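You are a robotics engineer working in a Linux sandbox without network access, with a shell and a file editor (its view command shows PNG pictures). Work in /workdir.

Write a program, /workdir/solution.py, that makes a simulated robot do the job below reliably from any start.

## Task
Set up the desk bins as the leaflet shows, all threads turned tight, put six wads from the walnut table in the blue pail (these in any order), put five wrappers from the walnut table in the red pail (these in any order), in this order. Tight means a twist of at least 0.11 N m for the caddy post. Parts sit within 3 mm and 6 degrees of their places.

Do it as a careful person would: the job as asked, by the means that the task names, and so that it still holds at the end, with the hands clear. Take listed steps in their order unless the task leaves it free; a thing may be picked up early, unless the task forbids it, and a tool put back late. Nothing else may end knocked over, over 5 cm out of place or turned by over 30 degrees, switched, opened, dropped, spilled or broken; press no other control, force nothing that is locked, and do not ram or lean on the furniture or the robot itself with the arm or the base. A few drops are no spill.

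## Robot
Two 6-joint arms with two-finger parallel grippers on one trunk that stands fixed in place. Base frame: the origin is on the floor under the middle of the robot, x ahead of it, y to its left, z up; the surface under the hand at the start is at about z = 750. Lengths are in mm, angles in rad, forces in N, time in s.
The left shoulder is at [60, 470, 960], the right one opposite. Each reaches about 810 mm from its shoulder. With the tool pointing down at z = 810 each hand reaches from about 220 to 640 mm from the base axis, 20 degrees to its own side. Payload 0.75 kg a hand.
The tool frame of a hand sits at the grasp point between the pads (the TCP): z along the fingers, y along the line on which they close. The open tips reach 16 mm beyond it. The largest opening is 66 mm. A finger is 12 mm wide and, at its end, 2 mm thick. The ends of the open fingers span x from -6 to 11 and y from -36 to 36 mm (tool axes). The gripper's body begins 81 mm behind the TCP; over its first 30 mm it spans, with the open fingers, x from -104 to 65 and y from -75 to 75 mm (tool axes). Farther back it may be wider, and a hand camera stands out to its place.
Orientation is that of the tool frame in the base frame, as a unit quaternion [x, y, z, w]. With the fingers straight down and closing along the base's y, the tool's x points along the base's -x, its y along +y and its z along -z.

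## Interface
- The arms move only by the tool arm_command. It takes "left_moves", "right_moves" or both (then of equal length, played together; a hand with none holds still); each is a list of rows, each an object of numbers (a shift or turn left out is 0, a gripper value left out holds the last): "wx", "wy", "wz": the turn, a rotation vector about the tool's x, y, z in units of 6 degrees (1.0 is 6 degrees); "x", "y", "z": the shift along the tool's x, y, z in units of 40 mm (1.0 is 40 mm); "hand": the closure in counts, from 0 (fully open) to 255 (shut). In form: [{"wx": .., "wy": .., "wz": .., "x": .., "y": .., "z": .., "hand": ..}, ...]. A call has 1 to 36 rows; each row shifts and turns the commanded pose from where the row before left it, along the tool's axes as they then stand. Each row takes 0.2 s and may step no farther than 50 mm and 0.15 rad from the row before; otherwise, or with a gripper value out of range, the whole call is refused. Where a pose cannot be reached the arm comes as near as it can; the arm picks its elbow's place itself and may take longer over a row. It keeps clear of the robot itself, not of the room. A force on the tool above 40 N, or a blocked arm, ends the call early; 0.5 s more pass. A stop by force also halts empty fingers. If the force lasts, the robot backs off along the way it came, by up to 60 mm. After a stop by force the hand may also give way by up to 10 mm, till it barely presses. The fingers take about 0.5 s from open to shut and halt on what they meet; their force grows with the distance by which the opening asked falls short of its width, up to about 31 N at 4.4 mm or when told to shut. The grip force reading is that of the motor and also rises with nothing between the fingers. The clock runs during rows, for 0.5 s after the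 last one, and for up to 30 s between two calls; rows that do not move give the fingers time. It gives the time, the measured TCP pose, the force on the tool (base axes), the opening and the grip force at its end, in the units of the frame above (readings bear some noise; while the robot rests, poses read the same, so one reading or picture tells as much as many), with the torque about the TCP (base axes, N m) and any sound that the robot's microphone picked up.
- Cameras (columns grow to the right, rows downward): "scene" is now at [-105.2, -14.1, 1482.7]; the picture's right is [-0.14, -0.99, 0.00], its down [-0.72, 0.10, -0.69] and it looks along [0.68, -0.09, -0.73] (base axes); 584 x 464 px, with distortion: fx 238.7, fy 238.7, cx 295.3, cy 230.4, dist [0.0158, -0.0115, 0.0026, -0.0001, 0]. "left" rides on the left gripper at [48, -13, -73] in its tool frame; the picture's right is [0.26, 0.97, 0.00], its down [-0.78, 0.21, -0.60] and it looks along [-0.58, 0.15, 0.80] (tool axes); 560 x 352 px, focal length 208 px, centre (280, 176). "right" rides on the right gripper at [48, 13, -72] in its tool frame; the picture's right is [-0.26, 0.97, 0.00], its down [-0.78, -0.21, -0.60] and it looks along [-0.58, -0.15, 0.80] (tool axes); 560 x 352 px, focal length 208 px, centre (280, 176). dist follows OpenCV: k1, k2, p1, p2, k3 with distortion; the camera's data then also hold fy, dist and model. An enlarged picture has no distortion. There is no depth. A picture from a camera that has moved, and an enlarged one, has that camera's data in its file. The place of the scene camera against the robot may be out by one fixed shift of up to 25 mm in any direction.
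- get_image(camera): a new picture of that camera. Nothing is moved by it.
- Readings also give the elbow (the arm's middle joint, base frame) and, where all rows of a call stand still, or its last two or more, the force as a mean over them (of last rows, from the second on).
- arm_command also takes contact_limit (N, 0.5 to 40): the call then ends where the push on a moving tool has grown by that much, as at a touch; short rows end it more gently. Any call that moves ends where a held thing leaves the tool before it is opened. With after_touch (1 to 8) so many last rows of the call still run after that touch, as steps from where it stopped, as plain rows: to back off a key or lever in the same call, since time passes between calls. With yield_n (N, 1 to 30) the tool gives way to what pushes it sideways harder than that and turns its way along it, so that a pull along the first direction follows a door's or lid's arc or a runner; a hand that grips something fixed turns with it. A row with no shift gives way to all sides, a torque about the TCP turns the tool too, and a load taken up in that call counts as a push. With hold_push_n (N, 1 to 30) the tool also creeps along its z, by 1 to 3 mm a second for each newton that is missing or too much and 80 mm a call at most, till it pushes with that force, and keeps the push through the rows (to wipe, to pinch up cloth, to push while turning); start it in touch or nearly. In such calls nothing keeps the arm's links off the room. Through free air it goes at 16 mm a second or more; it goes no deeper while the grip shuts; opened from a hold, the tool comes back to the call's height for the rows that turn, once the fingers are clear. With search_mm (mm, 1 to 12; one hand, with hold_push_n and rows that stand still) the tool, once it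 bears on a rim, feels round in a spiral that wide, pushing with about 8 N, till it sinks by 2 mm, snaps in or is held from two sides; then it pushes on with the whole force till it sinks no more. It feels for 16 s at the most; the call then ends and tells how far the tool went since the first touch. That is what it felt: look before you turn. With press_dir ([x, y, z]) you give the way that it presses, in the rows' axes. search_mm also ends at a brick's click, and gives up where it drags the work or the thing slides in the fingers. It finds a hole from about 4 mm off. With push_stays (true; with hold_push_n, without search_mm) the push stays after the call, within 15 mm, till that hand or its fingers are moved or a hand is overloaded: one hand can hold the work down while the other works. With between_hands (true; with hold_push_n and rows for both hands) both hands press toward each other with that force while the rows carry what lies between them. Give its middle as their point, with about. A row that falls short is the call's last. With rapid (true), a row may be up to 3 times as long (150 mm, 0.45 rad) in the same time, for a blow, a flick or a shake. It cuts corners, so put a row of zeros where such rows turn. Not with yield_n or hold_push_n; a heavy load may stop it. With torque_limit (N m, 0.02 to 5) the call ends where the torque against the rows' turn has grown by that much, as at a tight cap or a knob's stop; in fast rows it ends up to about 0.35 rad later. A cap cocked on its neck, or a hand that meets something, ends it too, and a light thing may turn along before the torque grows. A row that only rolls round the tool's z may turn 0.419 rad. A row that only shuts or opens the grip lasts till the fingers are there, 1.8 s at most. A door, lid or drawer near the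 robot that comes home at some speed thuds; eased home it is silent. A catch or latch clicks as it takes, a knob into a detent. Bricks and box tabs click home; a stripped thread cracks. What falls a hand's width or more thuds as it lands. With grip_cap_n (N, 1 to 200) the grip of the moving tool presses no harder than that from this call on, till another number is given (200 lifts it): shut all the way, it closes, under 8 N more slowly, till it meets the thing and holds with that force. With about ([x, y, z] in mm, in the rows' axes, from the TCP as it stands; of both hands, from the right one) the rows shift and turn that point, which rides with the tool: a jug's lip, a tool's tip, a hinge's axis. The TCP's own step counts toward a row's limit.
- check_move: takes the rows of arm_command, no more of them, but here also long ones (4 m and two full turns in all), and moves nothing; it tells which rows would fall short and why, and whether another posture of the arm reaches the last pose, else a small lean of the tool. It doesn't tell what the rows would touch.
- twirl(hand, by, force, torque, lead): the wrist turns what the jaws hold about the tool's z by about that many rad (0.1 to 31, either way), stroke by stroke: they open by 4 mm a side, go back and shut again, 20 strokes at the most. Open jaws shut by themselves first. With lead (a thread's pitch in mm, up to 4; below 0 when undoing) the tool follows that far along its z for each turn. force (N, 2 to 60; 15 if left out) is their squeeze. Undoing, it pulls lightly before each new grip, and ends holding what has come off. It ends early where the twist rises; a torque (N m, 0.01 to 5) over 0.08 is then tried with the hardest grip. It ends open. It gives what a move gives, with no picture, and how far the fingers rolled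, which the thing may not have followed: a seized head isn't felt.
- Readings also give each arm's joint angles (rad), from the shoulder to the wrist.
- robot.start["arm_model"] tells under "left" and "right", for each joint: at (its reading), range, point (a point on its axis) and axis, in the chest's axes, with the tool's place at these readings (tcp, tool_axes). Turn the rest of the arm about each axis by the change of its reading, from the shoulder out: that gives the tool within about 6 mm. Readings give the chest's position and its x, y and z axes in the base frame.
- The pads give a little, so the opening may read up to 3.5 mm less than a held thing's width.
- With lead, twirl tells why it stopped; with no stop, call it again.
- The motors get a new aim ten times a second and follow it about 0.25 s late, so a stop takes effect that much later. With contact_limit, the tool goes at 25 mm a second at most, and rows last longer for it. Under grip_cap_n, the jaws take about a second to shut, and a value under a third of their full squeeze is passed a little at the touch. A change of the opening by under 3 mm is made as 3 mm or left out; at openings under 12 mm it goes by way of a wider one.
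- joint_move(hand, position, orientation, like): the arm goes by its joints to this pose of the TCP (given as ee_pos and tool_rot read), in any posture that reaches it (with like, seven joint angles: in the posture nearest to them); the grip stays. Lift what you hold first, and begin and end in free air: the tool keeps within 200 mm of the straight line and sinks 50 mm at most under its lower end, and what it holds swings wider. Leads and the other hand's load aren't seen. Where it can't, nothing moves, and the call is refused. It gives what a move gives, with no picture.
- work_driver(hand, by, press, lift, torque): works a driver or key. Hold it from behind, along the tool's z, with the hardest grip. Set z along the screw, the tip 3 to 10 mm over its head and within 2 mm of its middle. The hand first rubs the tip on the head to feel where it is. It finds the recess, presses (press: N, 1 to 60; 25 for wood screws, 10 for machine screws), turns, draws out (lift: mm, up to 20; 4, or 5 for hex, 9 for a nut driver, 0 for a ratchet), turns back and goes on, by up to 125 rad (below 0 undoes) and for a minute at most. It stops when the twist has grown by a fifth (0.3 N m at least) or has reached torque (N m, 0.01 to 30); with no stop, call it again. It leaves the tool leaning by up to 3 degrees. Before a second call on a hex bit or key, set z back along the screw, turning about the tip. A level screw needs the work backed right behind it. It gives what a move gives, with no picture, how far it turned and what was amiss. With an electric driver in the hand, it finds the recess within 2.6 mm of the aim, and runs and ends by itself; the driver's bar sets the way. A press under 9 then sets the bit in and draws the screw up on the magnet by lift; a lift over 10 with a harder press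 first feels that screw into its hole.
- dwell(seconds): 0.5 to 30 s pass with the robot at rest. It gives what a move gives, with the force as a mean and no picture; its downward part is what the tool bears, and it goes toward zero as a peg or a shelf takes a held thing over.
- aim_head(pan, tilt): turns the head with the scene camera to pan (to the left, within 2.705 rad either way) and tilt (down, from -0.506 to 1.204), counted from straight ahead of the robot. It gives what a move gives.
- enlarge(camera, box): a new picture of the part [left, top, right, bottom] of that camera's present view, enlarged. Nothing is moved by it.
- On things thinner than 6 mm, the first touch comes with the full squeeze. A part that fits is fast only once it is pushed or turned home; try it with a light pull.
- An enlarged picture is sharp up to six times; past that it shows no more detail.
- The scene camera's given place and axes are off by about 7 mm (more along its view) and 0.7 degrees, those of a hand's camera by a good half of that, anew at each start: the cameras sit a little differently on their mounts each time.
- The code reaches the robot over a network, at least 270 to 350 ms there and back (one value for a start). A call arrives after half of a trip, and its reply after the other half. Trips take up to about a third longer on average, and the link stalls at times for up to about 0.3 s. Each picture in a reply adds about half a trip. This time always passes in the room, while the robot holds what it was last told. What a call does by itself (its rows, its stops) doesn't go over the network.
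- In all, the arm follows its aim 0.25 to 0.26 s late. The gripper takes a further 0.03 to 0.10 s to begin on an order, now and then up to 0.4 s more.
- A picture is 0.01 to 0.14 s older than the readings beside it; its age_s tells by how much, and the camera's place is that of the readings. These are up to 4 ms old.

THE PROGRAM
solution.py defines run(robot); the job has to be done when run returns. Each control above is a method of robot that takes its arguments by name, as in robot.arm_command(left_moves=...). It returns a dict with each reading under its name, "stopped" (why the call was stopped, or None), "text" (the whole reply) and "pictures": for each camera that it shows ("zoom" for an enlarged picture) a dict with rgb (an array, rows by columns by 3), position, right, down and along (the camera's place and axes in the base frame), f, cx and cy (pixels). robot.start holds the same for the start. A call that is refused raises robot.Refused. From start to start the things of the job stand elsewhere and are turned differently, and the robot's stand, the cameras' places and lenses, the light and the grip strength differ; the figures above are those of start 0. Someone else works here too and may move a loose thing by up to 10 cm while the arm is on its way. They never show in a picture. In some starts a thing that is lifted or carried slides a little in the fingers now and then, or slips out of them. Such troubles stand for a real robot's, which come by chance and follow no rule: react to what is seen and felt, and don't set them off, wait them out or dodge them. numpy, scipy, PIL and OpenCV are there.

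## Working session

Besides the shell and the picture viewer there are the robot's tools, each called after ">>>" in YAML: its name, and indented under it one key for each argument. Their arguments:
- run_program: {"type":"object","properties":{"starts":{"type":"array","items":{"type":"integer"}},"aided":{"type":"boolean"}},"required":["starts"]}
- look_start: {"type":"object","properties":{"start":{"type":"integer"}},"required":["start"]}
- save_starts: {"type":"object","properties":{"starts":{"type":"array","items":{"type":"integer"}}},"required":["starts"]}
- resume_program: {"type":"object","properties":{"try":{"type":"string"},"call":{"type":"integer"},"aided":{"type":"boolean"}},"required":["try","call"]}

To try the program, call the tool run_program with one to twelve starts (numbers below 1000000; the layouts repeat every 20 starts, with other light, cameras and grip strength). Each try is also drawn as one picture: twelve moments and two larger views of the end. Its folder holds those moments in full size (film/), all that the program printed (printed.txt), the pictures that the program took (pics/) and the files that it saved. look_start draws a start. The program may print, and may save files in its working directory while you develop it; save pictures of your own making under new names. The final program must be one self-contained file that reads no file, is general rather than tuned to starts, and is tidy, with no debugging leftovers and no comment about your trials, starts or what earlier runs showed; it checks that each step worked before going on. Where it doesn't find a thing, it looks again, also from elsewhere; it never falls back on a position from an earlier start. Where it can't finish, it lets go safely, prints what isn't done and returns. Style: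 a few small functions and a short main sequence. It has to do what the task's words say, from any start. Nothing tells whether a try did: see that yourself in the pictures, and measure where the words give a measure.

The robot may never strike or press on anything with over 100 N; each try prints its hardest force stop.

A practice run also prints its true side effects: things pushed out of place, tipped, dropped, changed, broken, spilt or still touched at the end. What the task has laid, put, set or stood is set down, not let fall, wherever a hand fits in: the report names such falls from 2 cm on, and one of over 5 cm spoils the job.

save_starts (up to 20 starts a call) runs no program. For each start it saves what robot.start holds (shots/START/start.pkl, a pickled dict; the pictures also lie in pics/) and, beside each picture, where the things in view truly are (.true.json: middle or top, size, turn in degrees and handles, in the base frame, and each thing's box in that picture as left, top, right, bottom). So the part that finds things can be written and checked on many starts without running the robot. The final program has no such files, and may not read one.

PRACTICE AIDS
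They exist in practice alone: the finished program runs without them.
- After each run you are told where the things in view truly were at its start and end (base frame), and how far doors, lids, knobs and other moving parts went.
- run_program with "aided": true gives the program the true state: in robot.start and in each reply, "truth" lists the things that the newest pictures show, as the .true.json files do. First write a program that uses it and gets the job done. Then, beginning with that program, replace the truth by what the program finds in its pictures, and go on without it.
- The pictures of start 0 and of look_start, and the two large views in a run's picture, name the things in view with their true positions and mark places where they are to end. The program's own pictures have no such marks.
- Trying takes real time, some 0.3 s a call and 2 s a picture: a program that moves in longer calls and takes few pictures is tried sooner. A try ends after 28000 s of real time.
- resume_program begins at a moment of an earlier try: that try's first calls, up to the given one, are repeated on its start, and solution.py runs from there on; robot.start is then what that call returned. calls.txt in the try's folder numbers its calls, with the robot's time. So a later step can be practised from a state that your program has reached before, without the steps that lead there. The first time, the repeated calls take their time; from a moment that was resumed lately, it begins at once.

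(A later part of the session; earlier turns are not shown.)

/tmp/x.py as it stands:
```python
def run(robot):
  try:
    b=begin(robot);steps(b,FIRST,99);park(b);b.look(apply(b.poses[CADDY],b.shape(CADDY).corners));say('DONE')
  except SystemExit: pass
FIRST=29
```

```bash
cd /workdir && cat src/70_handling* src/72_raking*
```

```text
# ---------------------------------------------------------------- taking and setting down

STAND_OFF, HEADROOM = 65.0, 40.0  # room for the hand to draw back where it takes a thing, and where it puts it
IN_HAND = np.array([4, 4, 4, 0.006, 0.006, 0.006])
SWIVELS = np.array([0, -12, 12, -25, 25]) * DEG
LEANS, UPRIGHT = np.arange(-60, 61, 10) * DEG, np.zeros(1)
ALL_ROUND, ACROSS = np.arange(0, 360, 15) * DEG, np.arange(-30, 31, 10) * DEG
MID_PAD = slide(x=-2.3)  # a curved wall turns in the fingers unless it meets the pads in their middle


@dataclass(eq=False)
class Grips:
    """Poses of the tool in a part's frame, the opening to come with, the widths that mean a hold, and each pose's cost."""
    poses: np.ndarray
    opening: float
    widths: tuple
    costs: np.ndarray = 0.0
    sweep: bool = False
    margin: float = 3.0

    def __post_init__(self):
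        self.costs = self.costs + 1.5 * np.arccos(np.clip(-self.poses[:, 2, 2], -1, 1)) ** 2

    def upright(self):
        return Grips(self.poses[self.poses[:, 2, 2] < -0.99], self.opening, self.widths)


def from_above(places, leans=LEANS):
    """Tool poses at these places that close along their y, either way round, and lean about it."""
    return (np.reshape(places, (-1, 1, 1, 4, 4)) @ DOWN @ spin(Z, np.array([[0], [np.pi]])) @ spin(Y, leans)).reshape(-1, 4, 4)


def all_round(radius, z, slope=0.0):
    return spin(Z, ALL_ROUND) @ slide(0, radius, z) @ spin(X, -slope)


def resting(poses, opening, height):
    """The tool poses, raised till the lower fingertip is at this height."""
    tips = apply(poses, block((-3.5, 8), (-opening / 2 - 2, opening / 2 + 2), (16,)))
    return slide(z=height - tips[..., 2].min(1)) @ poses


def litter_grips(turns, leans):
    turn, offset = block(turns, (-5, 0, 5)).T
    poses = resting(from_above(slide(offset) @ spin(Z, turn), leans), 66, 2.5)
    return Grips(poses, 66, (12, 58), np.repeat(0.8 * turn ** 2 + abs(offset) / 30, 2 * len(leans)), sweep=True)


def sign_grips(side):
    """By an upper corner, with the hand leaning far out to that side and its camera low."""
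    poses = slide(25 * side, 0, 41) @ spin(Z, np.pi * (side > 0)) @ DOWN @ spin(Y, np.array([-52, -56, -60]) * DEG)
    return Grips(poses, 13, (1.5, 7), np.array([1, 0, 0]), margin=0)


GRIPS = {'pail': Grips(from_above(all_round(56.2, 113, 4.4 * DEG), LEANS[1:-1]) @ MID_PAD, 30, (0.3, 9)),
         'ring': Grips(resting(from_above(all_round(57.6, 0)), 0, 3), 34, (5, 16)),
         'knob': Grips(from_above(all_round(0, 24)[:12], LEANS[1:-1]), 62, (33, 43)),
         'post': Grips(from_above(all_round(0, 92)[:12], LEANS[2:-2]), 46, (17, 25)),
         'sign': sign_grips(1),
         'wad': litter_grips(np.arange(-90, 76, 15) * DEG, LEANS),
         'wrapper': litter_grips(ACROSS, UPRIGHT)}
ASLANT = litter_grips(ACROSS, LEANS)  # a last resort, as leaning fingers have a poor hold of a wrapper


def grips_of(part):
    return BY_ONE_WALL if part is CADDY else GRIPS[part.name.split()[-1]]


def merits(bench, arm, part, place, grips, wanted, room=HEADROOM):
    """How well each wanted grip serves with the part at this place; minus infinity where it does not."""
    merit = np.full(len(grips.poses), -np.inf)
    rows = np.flatnonzero(wanted)
    angles = arm.angles_for(place @ grips.poses[rows, None] @ slide(z=[0, -25, -room]))
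    free = leeway(angles).min(1) * (np.ptp(angles, axis=1).max(1) < 1)
    rows, angles, free = rows[free > 0.02], angles[free > 0.02], free[free > 0.02]
    gaps = bench.room({part: place}).clearance(arm, angles, grips.opening, enough=12).reshape(-1, 3).min(1)
    merit[rows] = np.where(gaps > grips.margin, gaps / 12 + 2 * np.minimum(free, 0.3), -np.inf)
    return merit


def choose(bench, part, grips, arms, places=None, start=None):
    """The best arm, grip and place for taking the part from where it is, or from start, to one of the places; or None."""
    options = []
    for arm in arms:
        merit = merits(bench, arm, part, bench.poses[part] if start is None else start, grips, np.ones(len(grips.poses)), STAND_OFF)
        merit += bench.vary(0.15, len(merit)) - grips.costs
        best = np.isfinite(merit) & (merit >= np.sort(merit)[-min(len(merit), 400 // len([0] if places is None else places) + 20)])
        for place in [None] if places is None else places:
            total = merit if place is None else merit + merits(bench, arm, part, place, grips, best)
            options.append((total.max(), arm, grips.poses[total.argmax()], place))
    merit, *choice = max(options, key=lambda option: option[0])
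    return choice if np.isfinite(merit) else None


def choose_along(bench, part, grips, track):
    """The best arm and grip for leading the part along a track of poses; or None."""
    options = []
    for arm in bench.arms:
        jumps = abs(np.diff(arm.angles_for(track[:, None] @ grips.poses), axis=0)).max((0, 2))
        merit = np.where(jumps < 0.6, bench.vary(0.15, len(jumps)) - grips.costs, -np.inf)
        for place in track:
            merit += 2 * merits(bench, arm, part, place, grips, np.isfinite(merit), STAND_OFF) / len(track)
        options.append((merit.max(), arm, grips.poses[merit.argmax()]))
    merit, *choice = max(options, key=lambda option: option[0])
    return choice if np.isfinite(merit) else None


def examine(bench, arm, part):
    """Measures a part with the hand's camera; tells whether it was where it had been thought to be."""
    guess = bench.poses[part]
    if part.name in ('wad', 'wrapper'):
        view = arm.look(apply(guess, circle(70, 10)))
        found = TableMap(view, guess[0, 3] + np.array([-75, 75]), guess[1, 3] + np.array([-75, 75]), bench.kit()).litter(bench.leaflet)
        pose = min((pose for name, pose in found if name == part.name), key=lambda pose: distance(pose, guess), default=None)
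        if pose is None:
            bench.decoys.append(guess)
        else:
            pose = on_table(*pose[:2, 3], yaw_of(guess) + (part.name == 'wrapper') * wrap(2 * (yaw_of(pose) - yaw_of(guess))) / 2)
    else:
        view, shape = arm.look(apply(guess, part.corners * [1.2, 1.2, 1])), bench.shape(part)
        if part in SIGNS:  # the hand's camera sees it edge on, and tells only how far ahead it is
            pose = match(bench.look(apply(guess, circle(60, 20))), shape, guess)
            pose = pose if pose is None else fit([(view, shape)], pose, AHEAD, (6, 3, 1.5))[0]
        else:
            pose = match(view, in_any_colour(shape) if bench.failures % 4 == 3 and part is not CADDY else shape, guess)
    if pose is None:
        if part is not CADDY:
            del bench.poses[part]
        raise Trouble(f'the {part.name} is no longer where it was')
    bench.poses[part] = pose
    return distance(pose, guess) < 15 and abs(wrap(yaw_of(pose) - yaw_of(guess))) < 20 * DEG


def sweep_up(arm):
    """Shuts the fingers gently with their tips on the table, to catch a thing that is widest at its foot."""
    step = arm.angles_for(slide(z=-2) @ arm.pose) - arm.angles
    for _ in range(10):
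        if arm.force[Z] < 5.5:
            arm.send([arm.aim + step])
    arm.grip(0, grip_cap_n=12)
    arm.relax()


def approach(bench, arm, part, grip):
    """Brings the open hand before the part and looks at it; gives False if it has moved and must be thought over."""
    park(bench, but=arm)
    arm.grip(66)
    travel(bench, arm, arm.angles_for(bench.poses[part] @ grip @ slide(z=-STAND_OFF)))
    return examine(bench, arm, part)


def close_in(bench, arm, part, grips, grip):
    """Brings the fingers round the part and shuts them; gives False if it has moved."""
    if not approach(bench, arm, part, grip) or leeway(arm.angles_for(bench.poses[part] @ grip)) < 0:
        return False
    tool = bench.poses[part] @ grip
    arm.grip(grips.opening)
    arm.go(tool @ slide(z=-28))
    arm.settle(tool @ slide(z=-28), 3.5 if grips.sweep else 1.5)
    arm.go(tool, 8, contact_limit=10)
    if np.linalg.norm(change_between(arm.pose, tool)[:3]) > (13 if grips.sweep else 7):
        arm.go(tool @ slide(z=-STAND_OFF))
        raise Trouble(f'the fingers met something on their way to the {part.name}')
    if grips.sweep:
        sweep_up(arm)
    arm.load, arm.load_pose = part, inverse(arm.pose) @ bench.poses.pop(part)
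    arm.grip(0, grip_cap_n=20 if grips.sweep else 200)
    if not grips.widths[0] < arm.opening < grips.widths[1]:
        release(bench, arm, grips.opening)
        raise Trouble(f'the fingers missed the {part.name}')
    return True


def take(bench, arm, part, grips, grip):
    if not close_in(bench, arm, part, grips, grip):
        return False
    start = arm.pose
    stopped = arm.go(slide(z=15) @ start, 6)
    if stopped or arm.opening < grips.widths[0]:
        if stopped:
            arm.go(start, 6, contact_limit=8)
        release(bench, arm, grips.opening)
        raise Trouble(f'the {part.name} did not come up')
    if part.sunk:
        arm.go(slide(z=part.sunk + 15) @ start, 10)
    return True


def between(start, end, count=12):
    return np.array([nudged(start, share * change_between(start, end)) for share in np.linspace(0, 1, count)])


def lead_to(bench, part, grips, goal):
    """Slides the part to the goal without lifting it; gives False if no grip serves all the way."""
    choice = choose_along(bench, part, grips, between(bench.poses[part], goal))
    if choice and close_in(bench, choice[0], part, grips, choice[1]):
        arm = choice[0]
        arm.follow(arm.angles_for(between(arm.pose @ arm.load_pose, goal) @ inverse(arm.load_pose)), 12)
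        if part is CADDY:
            arm.insist(holding(arm, goal))
        release(bench, arm, grips.opening)
        bench.poses[part] = goal
    return bool(choice)


def release(bench, arm, opening):
    """Lets go of the load where it is and backs out."""
    arm.relax()
    bench.poses[arm.load], arm.load = arm.pose @ arm.load_pose, None
    arm.back_out(opening)


def strain(arm, pose):
    """How unlikely it is that the load has come to this pose: it swivels between the pads more readily than it slides or tips."""
    moved = change_between(np.eye(4), inverse(arm.pose) @ pose @ inverse(arm.load_pose))
    return 0.05 + np.linalg.norm(moved[:3]) / 120 + 0.7 * np.hypot(moved[3], moved[5]) + 0.15 * abs(moved[4])


def locate_load(bench, arm, sunk=0.0):
    """Measures how the part lies in the hand, with the hand's camera and the scene camera together."""
    part, guess = replace(arm.load, sunk=sunk), arm.pose @ arm.load_pose
    corners = apply(guess, part.corners * 1.2)
    if arm.load in (KNOB, POST):  # their gloss takes on other colours
        part = in_any_colour(part)
    sights = [(arm.look(corners), part)]
    if arm.load is not KNOB:  # which the hand hides from the scene camera
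        sights.append((bench.look(corners), part))
    pose, share = fit(sights, guess, IN_HAND, (4, 3, 2, 1.2))
    for swivel in SWIVELS if share < (0.5 if arm.load is POST else 0.8) else ():
        other, better = fit(sights, arm.pose @ spin(Y, swivel) @ arm.load_pose, FREE, (12, 8, 4, 2, 1.2))
        if better - strain(arm, other) > share:
            pose, share = other, better - strain(arm, other)
    if share < 0.35:
        raise Trouble(f'the {part.name} is not seen in the hand')
    arm.load_pose = inverse(arm.pose) @ pose


def holding(arm, place, above=0.0):
    """The tool's pose that has the load so far above a place."""
    return slide(z=above) @ place @ inverse(arm.load_pose)


def set_down(bench, arm, place):
    opening = grips_of(arm.load).opening
    travel(bench, arm, arm.angles_for(holding(arm, place, 22)))
    if arm.load in LOOSE:
        locate_load(bench, arm)
        arm.go(holding(arm, place, 12))
    arm.go(holding(arm, place, -1.5 if arm.load in LOOSE else 7), 8, contact_limit=8)
    release(bench, arm, opening)


def free_spots(bench, part, near, keep_out=None):
    """Bare places on the table for the part, the nearest to a point first."""
    spots = bench.map.bare_spots(min(part.radius + 12, 70))
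    points = np.insert(spots, 2, TABLE + 10, axis=1)[:, None]
    spots = spots[bench.room({part: None}).gaps(points, 120, 0)[:, 0] > part.radius + 22]
    spots = spots[(spots[:, 0] > PLATFORM_X + part.radius + 25) & (spots[:, 0] < 700)]
    if keep_out is not None:
        spots = spots[depth_in(keep_out, spots) < -part.radius]
    return spots[np.argsort(np.linalg.norm(spots - near, axis=1))]


def shift_to(bench, part, spots, suits):
    """Moves the part to the first of the spots where it can be put so that it suits; gives False if there is none."""
    start, grips, refused = bench.poses[part], grips_of(part), []
    arms = [arm for arm in bench.arms if choose(bench, part, grips, [arm])]
    for spot in spots if arms else ():
        if len(refused) < 25 and all(np.linalg.norm(spot - other) > 35 for other in refused):
            places = [place for place in on_table(*spot, yaw_of(start) + ALL_ROUND[::3]) if suits(place)]
            choice = choose(bench, part, grips, arms, places) if places else None
            if choice:
                arm, grip, place = choice
                if take(bench, arm, part, grips, grip):
                    set_down(bench, arm, place)
                return True
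            refused.append(spot)
    return False


def stays_clear(room, track, points):
    """Tells whether these points, led along a track of poses, keep off all things or come no nearer to them."""
    gaps = room.gaps(apply(track, points), table=0).min(1)
    return gaps.min() > min(gaps[0] - 2, 8)


def in_easy_reach(arm, spots, farthest=540):
    away = np.linalg.norm(spots - arm.shoulder[:2, 3], axis=1)
    return (away > 270) & (away < farthest)


def pick_for(bench, part, grips, arm, places=None):
    """Takes the part with a grip that serves for one of the places, setting it down on the way if need be."""
    for _ in range(5):
        if arm.load is part:
            return
        if part not in bench.poses:
            raise Trouble(f'the {part.name} is not to be seen')
        choice = choose(bench, part, grips, [arm], places)
        if choice:
            take(bench, arm, part, grips, choice[1])
            continue
        for farthest in () if part.sunk else (540, 600, 660, 700):
            spots = free_spots(bench, part, bench.poses[part][:2, 3])
            if shift_to(bench, part, spots[in_easy_reach(arm, spots, farthest)], lambda place: choose(bench, part, grips, [arm], places, place)):
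                break
        else:
            raise Trouble(f'there is no way to take the {part.name}')
    raise Trouble(f'the {part.name} could not be taken')


def best_place(bench, arm, places):
    """The place that is best to reach with the load as it is held."""
    grip = Grips(inverse(arm.load_pose)[None], grips_of(arm.load).opening, ())
    return max(places, key=lambda place: max(merits(bench, arm, arm.load, place, grip, [True])[0], -9)
               - 0.2 * abs(arm.angles_for(holding(arm, place)) - arm.angles).max())


def put_aside(bench, arm):
    """Sets the load down on a free spot."""
    travel(bench, arm, arm.home)
    bench.survey()
    spots = free_spots(bench, arm.load, arm.pose[:2, 3])
    spots = spots[in_easy_reach(arm, spots, 620)]
    places = [place for spot in spots[::1 + len(spots) // 8] for place in on_table(*spot, ALL_ROUND[::3])]
    if not places:
        raise Trouble(f'there is no room for the {arm.load.name}')
    set_down(bench, arm, best_place(bench, arm, places))


def hand_over(bench, giver, taker, grips, meeting, place):
    """The taker takes the giver's load in the air, with a grip that serves for the place."""
    part = giver.load
    travel(bench, giver, giver.angles_for(holding(giver, meeting)))
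    locate_load(bench, giver)
    giver.settle(holding(giver, meeting), 1.5)
    bench.poses[part] = giver.pose @ giver.load_pose
    choice = choose(bench, part, grips, [taker], place[None])
    if not (choice and close_in(bench, taker, part, grips, choice[1])):
        raise Trouble(f'the {part.name} cannot be handed over')
    release(bench, giver, grips.opening)
    del bench.poses[part]


# ---------------------------------------------------------------- raking litter that the fingers cannot take

RAKE_OPENING, RAKE_LIFT = 18.0, slide(z=30)


def raking_poses(bench, arm, track):
    """Tool poses that lead both fingertips abreast along a track, leaning as far as the reach demands; or None."""
    lean = np.interp(distance(track, arm.shoulder), (570, 690, 740), (0, 32 * DEG, 52 * DEG))
    tips = slide(*track[:, :3, 3].T) @ spin(Z, arm.bearing(track)) @ DOWN @ spin(Y, -lean)
    tools = tips @ spin(Z, ALL_ROUND[:, None]) @ slide(z=-16)
    angles = arm.angles_for(np.stack([tools, RAKE_LIFT @ tools @ slide(z=-35)], 2))
    free = leeway(angles).min((1, 2)) * (abs(np.diff(angles, axis=1)).max((1, 2, 3)) < 0.8)
    gaps = Room(bench.kit(), bench.leaflet).clearance(arm, angles, RAKE_OPENING, enough=10).reshape(len(tools), -1).min(1)
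    askew = abs(tools[:, 0, :3, Y] @ unit((track[-1] - track[0])[:3, 3])) + 2 * abs(tools[:, 0, Z, Y])
    merit = np.where((free > 0) & (gaps > 4) & (askew < 0.7), 1 + gaps / 20 + np.minimum(free, 0.3) - askew, 0)
    return tools[merit.argmax()] if merit.any() else None


def rake(bench, arm, piece, tools):
    """Sets the fingertips down behind a piece of litter and draws it along with them."""
    start = bench.poses[piece]
    if approach(bench, arm, piece, inverse(start) @ RAKE_LIFT @ tools[0] @ slide(z=STAND_OFF - 35)):
        tools = slide(*(bench.poses[piece] - start)[:2, 3]) @ tools
        arm.grip(RAKE_OPENING)
        arm.go(RAKE_LIFT @ tools[0])
        arm.go(tools[0], 8, contact_limit=15)
        arm.follow(arm.angles_for(tools[1:], LOWEST[2]), 12, push=1)
        arm.go(RAKE_LIFT @ tools[-1])
        look_round(bench)


def rake_free(bench, piece):
    """Rakes a piece of litter to the nearest spot where it can be taken; gives False if there is no way."""
    start, kit = bench.poses[piece], Room(bench.kit(), bench.leaflet)
    spots = free_spots(bench, piece, start[:2, 3] + bench.vary(15, 2))
    spots = spots[in_easy_reach(bench.left, spots, 560) | in_easy_reach(bench.right, spots, 560)]
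    ways = spots - start[:2, 3]
    kinds = np.c_[np.arctan2(*ways.T[::-1]) // (8 * DEG), np.linalg.norm(ways, axis=1) // 50]
    tracks = (between(start, on_table(*spot, yaw_of(start)), 6) for spot in spots[np.sort(np.unique(kinds, axis=0, return_index=True)[1])])
    clear = (track for track in tracks if stays_clear(kit, track, circle(piece.radius, 10, count=12)))
    for off_centre, track in itertools.product((0, -24, 24), itertools.islice(clear, 50)):
        back = unit((track[0] - track[-1])[:3, 3])
        behind = back * (np.linalg.norm(back @ start[:3, :3] * piece.corners.max(0)) + 5) + np.cross(back, [0, 0, off_centre])
        for arm in sorted(bench.arms, key=lambda arm: distance(arm.shoulder, start)):
            tools = raking_poses(bench, arm, slide(*behind[:2], 2) @ track)
            if tools is not None and choose(bench, piece, grips_of(piece), bench.arms, start=track[-1]):
                rake(bench, arm, piece, tools)
                return True
    return False
```

```bash
cd /workdir && cat src/75_caddy* src/80_steps*
```

```text
# ---------------------------------------------------------------- bringing the caddy within reach of both arms

WORK_X, WORK_YAW, TURNING_X = 346.0, -90 * DEG, 400.0
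BY_BOTH_WELLS = Grips(from_above(slide(0, WELL_Y, 28) @ spin(Z, np.pi / 2), LEANS[2:-2]), 66, (50, 60))
BY_ONE_WALL = Grips(resting(from_above(slide([[-WELL_X], [WELL_X]], WELL_Y) @ all_round(54.5, 0)) @ MID_PAD, 0, PLATE + 5), 26, (2.5, 10))
BY_ONE_WALL.costs += np.linalg.norm(BY_ONE_WALL.poses[:, :2, 3], axis=1) / 40
FOOTPRINT = box_points((-150, 150), (-74, 74), (10, 25))


def workplace(bench):
    """The caddy's place: as far to the right of the middle as the right hand needs to stand upright over the post."""
    places = on_table(WORK_X, np.arange(0, -61, -5), WORK_YAW)
    elbow = bench.right.angles_for(places @ SEATS[POST] @ GRIPS['post'].upright().poses[0] @ slide(z=-HEADROOM))[:, 2]
    return places[np.argmax(np.minimum(elbow, 0.62))]


def turn_to_go(pose):
    return wrap(WORK_YAW - yaw_of(pose))


def caddy_lane(pose, goal):
    """The outline of the ground that the caddy will cross, and that the hands need beside it."""
    areas = [apply(pose, FOOTPRINT * [1.1, 1, 1]), apply(goal, FOOTPRINT * [1.25, 1.2, 1])]
    if abs(turn_to_go(pose)) > 35 * DEG:
        areas.append(circle(180, 0, TURNING_X))
    return cv2.convexHull(np.vstack(areas)[:, :2].astype(np.float32))[:, 0]


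def clear_lane(bench):
    """Moves the small things out of the caddy's way as far as it can, each to the side of the arm that will need it."""
    lane = caddy_lane(bench.poses[CADDY], workplace(bench))
    behind = bench.poses[CADDY][0, 3] + 40
    for _ in range(20):
        in_way = [part for part, pose in bench.poses.items() if part is not CADDY and part is not RACK and not part.sunk
                  and depth_in(lane, pose[None, :2, 3])[0] > -min(part.radius, 30) and pose[0, 3] < behind]
        if not (any(move_aside(bench, part, lane, wanted) for wanted in (True, False) for part in in_way)
                or any(rake_free(bench, part) for part in in_way if part not in LOOSE)):
            return


def move_aside(bench, part, lane, to_its_side):
    arm = bench.arm_for(part)
    spots = free_spots(bench, part, np.array([330, 330 * arm.sign]) if to_its_side else bench.poses[part][:2, 3], lane)
    return shift_to(bench, part, spots[in_easy_reach(arm, spots)] if to_its_side else spots, lambda place: True)


def next_stages(pose, goal):
    """Where the caddy might go next and by which grips, the best first."""
    x, y, yaw, turn = pose[0, 3], pose[1, 3], yaw_of(pose), turn_to_go(pose)
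    if abs(turn) < 35 * DEG:
        yield goal, BY_BOTH_WELLS
        if x < TURNING_X + 40:
            yield goal, BY_ONE_WALL
    else:
        for grips, share in itertools.product((BY_BOTH_WELLS, BY_ONE_WALL), (1, 0.5)):
            if x < TURNING_X + 40:
                yield on_table(TURNING_X, 0, yaw + share * np.clip(turn, -100 * DEG, 100 * DEG)), grips
        yield on_table(TURNING_X, 0, yaw), BY_BOTH_WELLS
    for grips, step, share in itertools.product((BY_BOTH_WELLS, BY_ONE_WALL), (130, 70), (1, 0.4)):
        if x > TURNING_X + 20:
            yield on_table(max(x - step, TURNING_X), y * share, yaw), grips
    yield on_table(x + 15, y + np.sign(y) * 40, yaw), BY_ONE_WALL


def drag_once(bench):
    """Takes the caddy a stage on; litter that could not be cleared is pushed along if there is no way past it."""
    for passed_over in ((CADDY,), (CADDY, *bench.litter('wad', 'wrapper'))):
        others = bench.room(dict.fromkeys(passed_over))
        for goal, grips in next_stages(bench.poses[CADDY], workplace(bench)):
            if stays_clear(others, between(bench.poses[CADDY], goal), FOOTPRINT) and lead_to(bench, CADDY, grips, goal):
                return bench.place_caddy(bench.poses[CADDY])
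    raise Trouble('there is no way to draw the caddy nearer')


def fetch_caddy(bench, slack):
    for _ in range(8):
        look_round(bench)
        if (abs(change_between(bench.poses[CADDY], workplace(bench))) < slack * np.array([7, 12, 1, 1, 1, 5 * DEG])).all():
            return
        clear_lane(bench)
        drag_once(bench)
    raise Trouble('the caddy does not come to its place')


# ---------------------------------------------------------------- the leaflet's steps

SEARCH = np.array([(0, 0), (-1.3, 0), (1.3, 0), (0, -1.5), (0, 1.5), (0, 0)])
STROKE, TIP, STUD = 2.85, 8 * DEG, 10.5
PAIL_IN_WELL = replace(GRIPS['pail'].upright(), widths=(0.3, 16))
TIGHT, AMPLY_TIGHT = 0.16, 0.24  # N m; both leave room for the error of the reading


def seat(bench, part):
    return bench.poses[CADDY] @ SEATS[part]


def any_way_round(place):
    return place @ spin(Z, ALL_ROUND[::2])


def height_above(arm, place):
    """How far the highest point of the load's foot is above its place."""
    off = change_between(place, arm.pose @ arm.load_pose)
    return off[Z] + arm.load.radius * np.hypot(*off[3:5])


def see_past_load(bench, arm, part):
    """A part's pose as both cameras show it past the loaded hand."""
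    guess, shape = bench.poses[part], bench.shape(part)
    views = arm.look(apply(guess, shape.corners)), bench.look(apply(guess, shape.corners))
    for view in views:
        view.hidden |= cv2.dilate(view.silhouette(arm.load, arm.pose @ arm.load_pose), disc(7))
    pose, share = fit([(view, shape) for view in views], guess, ON_TABLE)
    if share < 0.45:
        raise Trouble(f'the {part.name} is no longer where it was')
    return pose


def check_caddy(bench, arm):
    """Looks where the caddy is; gives how it has moved."""
    before = bench.poses[CADDY]
    bench.place_caddy(see_past_load(bench, arm, CADDY))
    return bench.poses[CADDY] @ inverse(before)


def clear_of_knob(bench, place):
    return slide(*0.15 * (place - seat(bench, POST))[:2, 3]) @ place


def lift_off(bench, arm, place, above):
    arm.go(holding(arm, place, above), 6)
    arm.go(holding(arm, clear_of_knob(bench, place), above + 10), 6)


def measure_up(bench, arm, place, above):
    """Brings the load over its place on the caddy and measures both; gives that place as it is now seen."""
    park(bench)
    travel(bench, arm, arm.angles_for(holding(arm, clear_of_knob(bench, place), above)))
    locate_load(bench, arm)
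    place = check_caddy(bench, arm) @ place
    for pail, ring in RING_OF.items():
        if arm.load is ring:  # a pail has play in its well
            place = slide(*(see_past_load(bench, arm, pail) - place)[:2, 3]) @ place
    return place


def push_down(arm, place, above, force):
    """Lowers the load to so far above its place and then bears on it."""
    arm.go(holding(arm, place, above), 4)
    arm.follow([arm.angles_for(holding(arm, place, above))], 5, push=force)


def is_down(bench, arm, place, height):
    """Tells whether the load is over its place and less than so far above it; all but the post may have swivelled in the fingers."""
    if arm.load is not POST:
        locate_load(bench, arm, hidden_foot(arm.load))
    return height_above(arm, place) < height and distance(arm.pose @ arm.load_pose, place) < 6


def put_in(bench, arm, place, mouth):
    """Brings the load past the mouth of its seat, which is so far above its place; it tries round about if it bears on the rim.

    Gives the place where it has gone in.
    """
    for shift in SEARCH:
        place = measure_up(bench, arm, place, mouth + 16)
        aim = slide(*shift + bench.vary(0.5, 2)) @ place
        arm.go(holding(arm, aim, mouth + 6))
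        arm.settle(holding(arm, aim, mouth + 6))
        push_down(arm, aim, mouth - 5.5, 2)
        if is_down(bench, arm, aim, mouth - 1.5):
            return aim
        lift_off(bench, arm, aim, mouth + 6)
    raise Trouble(f'the {arm.load.name} does not go into its place')


def hook_in(bench, arm, place, mouth, offsets=(-3.9, 2.5)):
    """Puts the load's held end in first, as a tipped edge finds its way; then draws that end to its stop and levels the load.

    The offsets toward the held end are those at which it enters and to which it is drawn.
    """
    to_hand = unit(inverse(arm.load_pose)[:3, 3] * [1, 1, 0])
    tipped = nudged(slide(z=arm.load.radius * TIP), np.r_[0, 0, 0, TIP * np.cross([0, 0, 1], to_hand)])
    entry, drawn = slide(*offsets[0] * to_hand) @ tipped, slide(*offsets[1] * to_hand)
    place = put_in(bench, arm, place @ entry, mouth) @ inverse(entry)
    arm.go(holding(arm, place @ drawn @ tipped, mouth - 6), 3)
    arm.go(holding(arm, place @ drawn, mouth - 6), 3)
    return place


def snap_home(arm, tool):
    """Bears down from this pose ever harder; tells whether a snap was heard."""
    for force in (12, 18, 24, 30, 35):
        if arm.snapped or arm.follow([arm.angles_for(tool)], 5, push=force):
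            break
    arm.relax()
    return arm.snapped


def let_go(bench, arm):
    bench.mounted.add(arm.load)
    release(bench, arm, grips_of(arm.load).opening)


def mount(bench, part, put):
    """Puts a part in its seat, and looks whether it has stayed there."""
    if part not in bench.mounted:
        put(bench, part)
    look_round(bench)
    place = seat(bench, part)
    pose, share = fit([(bench.look(apply(place, part.corners)), bench.shape(part))], place, ON_TABLE)
    if share < 0.35 or distance(pose, place) > 7:
        bench.mounted.remove(part)
        raise Trouble(f'the {part.name} has not stayed in its seat')


def stand_in(bench, arm, places, mouth, enter=put_in):
    """Puts the load in its seat and lets go once it is seen to be down."""
    place = enter(bench, arm, best_place(bench, arm, places), mouth)
    push_down(arm, place, 1, 0)
    if not is_down(bench, arm, place, 9):
        lift_off(bench, arm, place, mouth + 8)
        raise Trouble(f'the {arm.load.name} does not go all the way down')
    let_go(bench, arm)


def shift_grip(arm):
    arm.relax()
    arm.grip(36)
    arm.roll(-STROKE, 0.4)
    if arm.grip(0) < GRIPS['post'].widths[0]:
        arm.load = None
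        arm.back_out(66)
        raise Trouble('the fingers have lost the post')


def tighten(arm, friction):
    """Turns on in small steps while it bears down, so that the caddy stays; gives the highest twist that has lasted."""
    arm.go(slide(z=-1) @ arm.pose, 4, push=8)
    twists, lasting = [0, 0, 0], 0
    while len(twists) < 23 and lasting < AMPLY_TIGHT:
        arm.roll(arm.aim[5] + 0.04, 0.04)
        twists.append(arm.twist - friction)
        lasting = max(lasting, np.mean(twists[-4:]))
    arm.relax()
    return lasting


def screw_tight(arm):
    """Turns the load clockwise, stroke by stroke, till the twist is well above that of the wrist's own friction."""
    friction = []
    for _ in range(20):
        arm.go(slide(z=-1) @ arm.pose, 4, push=4)  # lest the thread lift the caddy and take it along
        if not arm.roll(STROKE, 0.3, torque_limit=0.06):
            friction.append(arm.twist)
        else:
            if arm.angles[5] > STROKE - 1.3:
                shift_grip(arm)
            if tighten(arm, max(np.median(friction or 0.08), 0)) > TIGHT:
                return
        if arm.angles[5] > STROKE - 0.5:
            shift_grip(arm)
    raise Trouble('the post does not come tight')


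def arm_to_mount(bench, part):
    """The arm that holds the part, or is nearer to its seat, or to the part itself where that hardly differs."""
    return min(bench.arms, key=lambda arm: -1 if arm.load is part else distance(arm.shoulder, seat(bench, part))
               + 0.15 * distance(arm.shoulder, bench.poses.get(part, seat(bench, part))))


def screw_post(bench):
    arm, grips = bench.right, GRIPS['post'].upright()
    if POST not in bench.mounted:
        pick_for(bench, POST, grips, arm, any_way_round(seat(bench, POST)))
        places = seat(bench, POST) @ spin(Z, np.arange(0, 360, 5) * DEG)
        place = put_in(bench, arm, places[abs(arm.angles_for(holding(arm, places))[:, 5] + STROKE - 0.2).argmin()], STUD)
        bench.mounted.add(POST)
    elif arm.load is not POST:
        choice = choose(bench, POST, grips, [arm])
        if not (choice and close_in(bench, arm, POST, grips, choice[1])):
            raise Trouble('the post cannot be taken again')
    screw_tight(arm)
    let_go(bench, arm)


def snap_knob(bench, knob):
    arm, places = arm_to_mount(bench, knob), any_way_round(seat(bench, knob))
    pick_for(bench, knob, GRIPS['knob'], arm, places)
    arm.snapped = False
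    place = put_in(bench, arm, best_place(bench, arm, places), 12)
    if not snap_home(arm, holding(arm, place)):
        lift_off(bench, arm, place, 15)
        raise Trouble('the knob does not snap home')
    let_go(bench, arm)


def sight_owl(bench, pail):
    """Measures a pail's pose with its yaw; an owl that does not show is taken to be on the far side."""
    view = bench.look(apply(bench.poses[pail], pail.corners))
    pose, share = fit([(view, bench.shape(pail))], bench.poses[pail], ON_TABLE)
    if share < 0.5:
        raise Trouble(f'the {pail.name} is no longer where it was')
    owl = find_owl(view, pose)
    bench.poses[pail] = pose @ spin(Z, np.pi / 2 - yaw_of(pose)) if owl is None else owl
    return owl is not None


def stand_pail(bench, pail):
    arm, grips, places = arm_to_mount(bench, pail), GRIPS['pail'], any_way_round(seat(bench, pail))
    if pail in bench.poses and sight_owl(bench, pail) and choose(bench, pail, grips, [arm], places[:1]):
        places = places[:1]
    pick_for(bench, pail, grips, arm, places)
    stand_in(bench, arm, places, WELL_TOP - PLATE)


def face_front(bench, pail, slack):
    """Turns the pail in its well till its owl looks to the front."""
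    for _ in range(8):
        park(bench)
        seen = sight_owl(bench, pail)
        turn = wrap(yaw_of(seat(bench, pail)) - yaw_of(bench.poses[pail])) if seen else 90 * DEG
        if abs(turn) < slack:
            return
        slack = 2.5 * DEG
        for share in (1, 0.5):
            if lead_to(bench, pail, PAIL_IN_WELL, bench.poses[pail] @ spin(Z, share * turn)):
                break
    raise Trouble(f"the {pail.name}'s owl does not come to the front")


def owls_to_front(bench, slack):
    for pail in (BLUE_PAIL, RED_PAIL):
        face_front(bench, pail, slack)


def lay_ring(bench, ring):
    arm, places = arm_to_mount(bench, ring), any_way_round(seat(bench, ring))
    pick_for(bench, ring, GRIPS['ring'], arm, places)
    hook_in(bench, arm, best_place(bench, arm, places), 12, (3, -3))
    let_go(bench, arm)


def press_ring(bench, ring):
    """The open fingers go into the ring as a cone, so that they push it straight down."""
    arm = arm_to_mount(bench, ring)
    tools = seat(bench, ring) @ from_above(all_round(0, -3)[:12], UPRIGHT)
    angles = arm.angles_for(tools)
    gaps = bench.room(dict.fromkeys((ring, BLUE_PAIL, RED_PAIL))).clearance(arm, angles, 66, enough=15)
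    tool = tools[np.argmax(gaps / 15 + np.minimum(leeway(angles), 0.3) - 0.05 * abs(angles[:, 5] - arm.angles[5]))]
    arm.grip(66)
    travel(bench, arm, arm.angles_for(tool @ slide(z=-45)))
    examine(bench, arm, ring)
    tool = bench.poses[ring] @ inverse(seat(bench, ring)) @ tool
    arm.snapped = False
    arm.go(tool, 6)
    snapped = snap_home(arm, tool)
    arm.grip(45)
    arm.go(tool @ slide(z=-50))
    if not snapped:
        raise Trouble(f'the {ring.name} does not snap home')


def slot_sign(bench, sign):
    """The right hand takes it from the rack; the left one puts the blue sign in, as only it has room there."""
    arm, place = bench.left if sign is BLUE_SIGN else bench.right, seat(bench, sign)
    meeting = seat(bench, POST) @ slide(0, -70, 205)
    if arm.load is not sign:
        pick_for(bench, sign, GRIPS['sign'], bench.right, (meeting if arm is bench.left else place)[None])
    if arm.load is not sign:
        hand_over(bench, bench.right, arm, sign_grips(-1), meeting, place)
    stand_in(bench, arm, [place], SLOT_TOP - PLATE, hook_in)
```

```bash
cd /workdir && cat src/85_litter* src/90_main* dev/build.py dev/whole.py dev/rs.sh dev/ed.py
```

```text
# ---------------------------------------------------------------- the litter

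DEPTHS = np.arange(-45, 46, 5)
LOOKOUTS = on_table(*np.transpose([(520, 0), (340, 290), (340, -290), (600, 280), (600, -280), (360, 540), (360, -540), (620, 540), (620, -540)]))


def way_into(bench, arm, pail, opening):
    """The tool's pose in the middle of the pail's mouth, and how deep it can go from there with this opening."""
    mouth = seat(bench, pail) @ slide(z=124)
    lean, roll = block(np.arange(0, 41, 8) * DEG, ALL_ROUND).T
    tools = slide(*mouth[:3, 3]) @ spin(Z, arm.bearing(mouth)) @ DOWN @ spin(Y, -lean) @ spin(Z, roll)
    angles = arm.angles_for(tools[:, None] @ slide(z=DEPTHS))
    gaps = bench.room().clearance(arm, angles, opening, load_points(arm), 8).reshape(len(tools), -1)
    steps = ((leeway(angles) > 0.05) & (gaps > 6)).cumprod(1).sum(1)
    best = np.argmax(steps - 0.5 * abs(angles[:, 0, 5] - arm.angles[5]))
    if DEPTHS[steps[best] - 1] < -15 or not steps[best]:
        raise Trouble(f'the {arm.side} hand does not reach into the {pail.name}')
    return tools[best], DEPTHS[steps[best] - 1]


def put_in_pail(bench, arm, pail):
    """Lowers the load into the pail as far as the fingers have room, and lets go."""
    opening = min(arm.opening + 10, 66)
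    mouth, depth = way_into(bench, arm, pail, opening)
    park(bench)
    try:
        travel(bench, arm, arm.angles_for(mouth @ slide(z=DEPTHS[0])))
        mouth = check_caddy(bench, arm) @ mouth
        arm.go(mouth @ slide(z=depth), 10)
    except Trouble:
        if arm.load or distance(arm.pose, mouth) > 60:
            raise
        return  # what slips out over the pail falls into it
    arm.grip(opening)
    arm.load = None
    arm.go(mouth @ slide(z=-35))
    arm.grip(66)


def look_down_on(bench, place):
    """Seeks litter round a place with the nearer hand's camera."""
    arm = min(bench.arms, key=lambda arm: distance(arm.shoulder, place))
    angles = views_onto(bench, arm, place, 35 * DEG, (300, 380), 40)
    if len(angles):
        park(bench, but=arm)
        travel(bench, arm, angles[distance(arm.true_frames(angles)[-1] @ arm.mount, place).argmin()])
        view, span = arm.look(apply(place, circle(170, 0))), np.array([-190, 190])
        bench.note_litter(TableMap(view, place[0, 3] + span, place[1, 3] + span, bench.kit(), whole_table=True))


def take_nearest(bench, name, grips, arms):
    """Goes for the nearest piece of this kind that the first of the arms can take, or else the second; gives False if there is none."""
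    for arm in arms:
        for piece in sorted(bench.litter(name), key=lambda piece: distance(bench.poses[piece], arm.shoulder)):
            choice = choose(bench, piece, grips, [arm])
            if choice:
                take(bench, arm, piece, grips, choice[1])
                return True
    return False


def tackle(bench, name, pail):
    """Takes a known piece of this kind, or rakes one to where it can be taken; gives False if there is none."""
    arms = bench.arms if pail is BLUE_PAIL else bench.arms[::-1]
    return (take_nearest(bench, name, GRIPS[name], arms)
            or bench.failures % 3 < 2 and any(rake_free(bench, piece) for piece in bench.litter(name))
            or take_nearest(bench, name, ASLANT, arms))


def seek(bench, name, pail, lookouts):
    """Looks for a piece to tackle: with the scene camera, and then with the hands' cameras from the lookouts."""
    look_round(bench)
    for lookout in lookouts:
        if tackle(bench, name, pail):
            return True
        look_down_on(bench, lookout)
    return tackle(bench, name, pail)


def loaded_arm(bench):
    return next((arm for arm in bench.arms if arm.load), None)


def bin_piece(bench, name, pail):
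    for _ in range(8):
        if loaded_arm(bench):
            return put_in_pail(bench, loaded_arm(bench), pail)
        if not (tackle(bench, name, pail) or seek(bench, name, pail, LOOKOUTS)):
            raise Trouble(f'no further {name} is to be had')
    raise Trouble(f'the {name} could not be taken')


def bin_strays(bench, name, pail):
    """Looks the table over, also behind the bins, for pieces of this kind that have not stayed in the pail."""
    for _ in range(8):
        if loaded_arm(bench):
            put_in_pail(bench, loaded_arm(bench), pail)
        elif not seek(bench, name, pail, LOOKOUTS[:1]):
            return
    raise Trouble(f'a {name} is still on the table')


# ---------------------------------------------------------------- the job

TRIES = 12


def recover(bench):
    """Feels what the hands still hold, takes them aside and looks at the table anew.

    A part that has failed twice in the same grip is set down, to be taken afresh.
    """
    for arm in bench.arms:
        if arm.load and arm.grip(0) < grips_of(arm.load).widths[0]:
            arm.load = None
        if arm.load not in (None, CADDY, *bench.mounted):
            travel(bench, arm, arm.home)
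    look_round(bench)
    for arm in bench.arms:
        if arm.load not in (None, CADDY, *bench.mounted) and not arm.load.sunk and bench.failures % 3 == 2:
            put_aside(bench, arm)


def attempt(bench, step, *arguments):
    for bench.failures in range(TRIES):
        try:
            if bench.failures and bench.map:
                recover(bench)
            return step(bench, *arguments)
        except (Trouble, bench.robot.Refused) as trouble:
            last = trouble
    raise Trouble(last)


def withdraw(bench):
    """Sets down what the hands still hold and takes them clear."""
    for arm in bench.arms:
        with contextlib.suppress(Trouble, bench.robot.Refused):
            if arm.load is CADDY or arm.load in bench.mounted:
                release(bench, arm, grips_of(arm.load).opening)
            elif arm.load:
                put_aside(bench, arm)
    with contextlib.suppress(Trouble, bench.robot.Refused):
        park(bench)


STEPS = (('find the things', get_ready),
         ('calibrate the arms', calibrate_arms, 4, 60),
         ('bring the caddy within reach', fetch_caddy, 1),
         ('calibrate the arms finely', calibrate_arms, 9, 40),
         ('screw the post tight', screw_post),
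         ('set the caddy straight', fetch_caddy, 2),
         ('snap the knob on', mount, KNOB, snap_knob),
         ('put the blue pail in', mount, BLUE_PAIL, stand_pail),
         ('put the red pail in', mount, RED_PAIL, stand_pail),
         ('turn the owls to the front', owls_to_front, 2.5 * DEG),
         ('lay the yellow ring on', mount, YELLOW_RING, lay_ring),
         ('snap the yellow ring home', press_ring, YELLOW_RING),
         ('lay the green ring on', mount, GREEN_RING, lay_ring),
         ('snap the green ring home', press_ring, GREEN_RING),
         ('check the owls', owls_to_front, 3.5 * DEG),
         ('put the red sign in', mount, RED_SIGN, slot_sign),
         ('put the blue sign in', mount, BLUE_SIGN, slot_sign),
         ('check the owls again', owls_to_front, 4 * DEG),
         *((f'put wad {k + 1} in the blue pail', bin_piece, 'wad', BLUE_PAIL) for k in range(6)),
         ('check for stray wads', bin_strays, 'wad', BLUE_PAIL),
         *((f'put wrapper {k + 1} in the red pail', bin_piece, 'wrapper', RED_PAIL) for k in range(5)),
         ('check for stray wrappers', bin_strays, 'wrapper', RED_PAIL))


def run(robot):
    bench = Bench(robot)
    for number, (_, step, *arguments) in enumerate(STEPS):
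        try:
            attempt(bench, step, *arguments)
        except Trouble as trouble:
            print(f'Stopped, as {trouble}. Not done:', '; '.join(name for name, *_ in STEPS[number:]))
            break
    withdraw(bench)
#!/usr/bin/env python3
# build.py [experiment.py [runs/NNN_startS/stateK.pkl]]
import sys,glob,base64,zlib,re
s=''.join(open(f).read() for f in sorted(glob.glob('/workdir/src/*.py')))
if len(sys.argv)>1:
    r='None'
    if len(sys.argv)>2:
        r=repr((int(re.findall(r'state(\d+)',sys.argv[2])[0]),base64.b64encode(zlib.compress(open(sys.argv[2],'rb').read())).decode()))
    s+=open('/workdir/dev/tail.py').read()+f'RESUME={r}\n'+open(sys.argv[1]).read()
open('/workdir/solution.py','w').write(s.rstrip()+'\n');compile(s,'s','exec')
def run(robot):
  try:
    b=begin(robot);steps(b,FIRST);park(b);b.look(apply(b.poses[CADDY],b.shape(CADDY).corners));say('DONE')
  except SystemExit: pass
FIRST=0
#!/bin/bash
# rs.sh RUN STATE FIRST [LAST]
sed "s/^FIRST=0/FIRST=$3/; s/steps(b,FIRST)/steps(b,FIRST,${4:-99})/" dev/whole.py > /tmp/x.py; python3 dev/build.py /tmp/x.py runs/$1/state$2.pkl
def sub(f,a,b,n=1):
    import glob
    p,=glob.glob('/workdir/src/'+f+'*');s=open(p).read();assert s.count(a)>=1,(f,a);assert n!=1 or s.count(a)==1,('many',f,a);open(p,'w').write(s.replace(a,b))
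```

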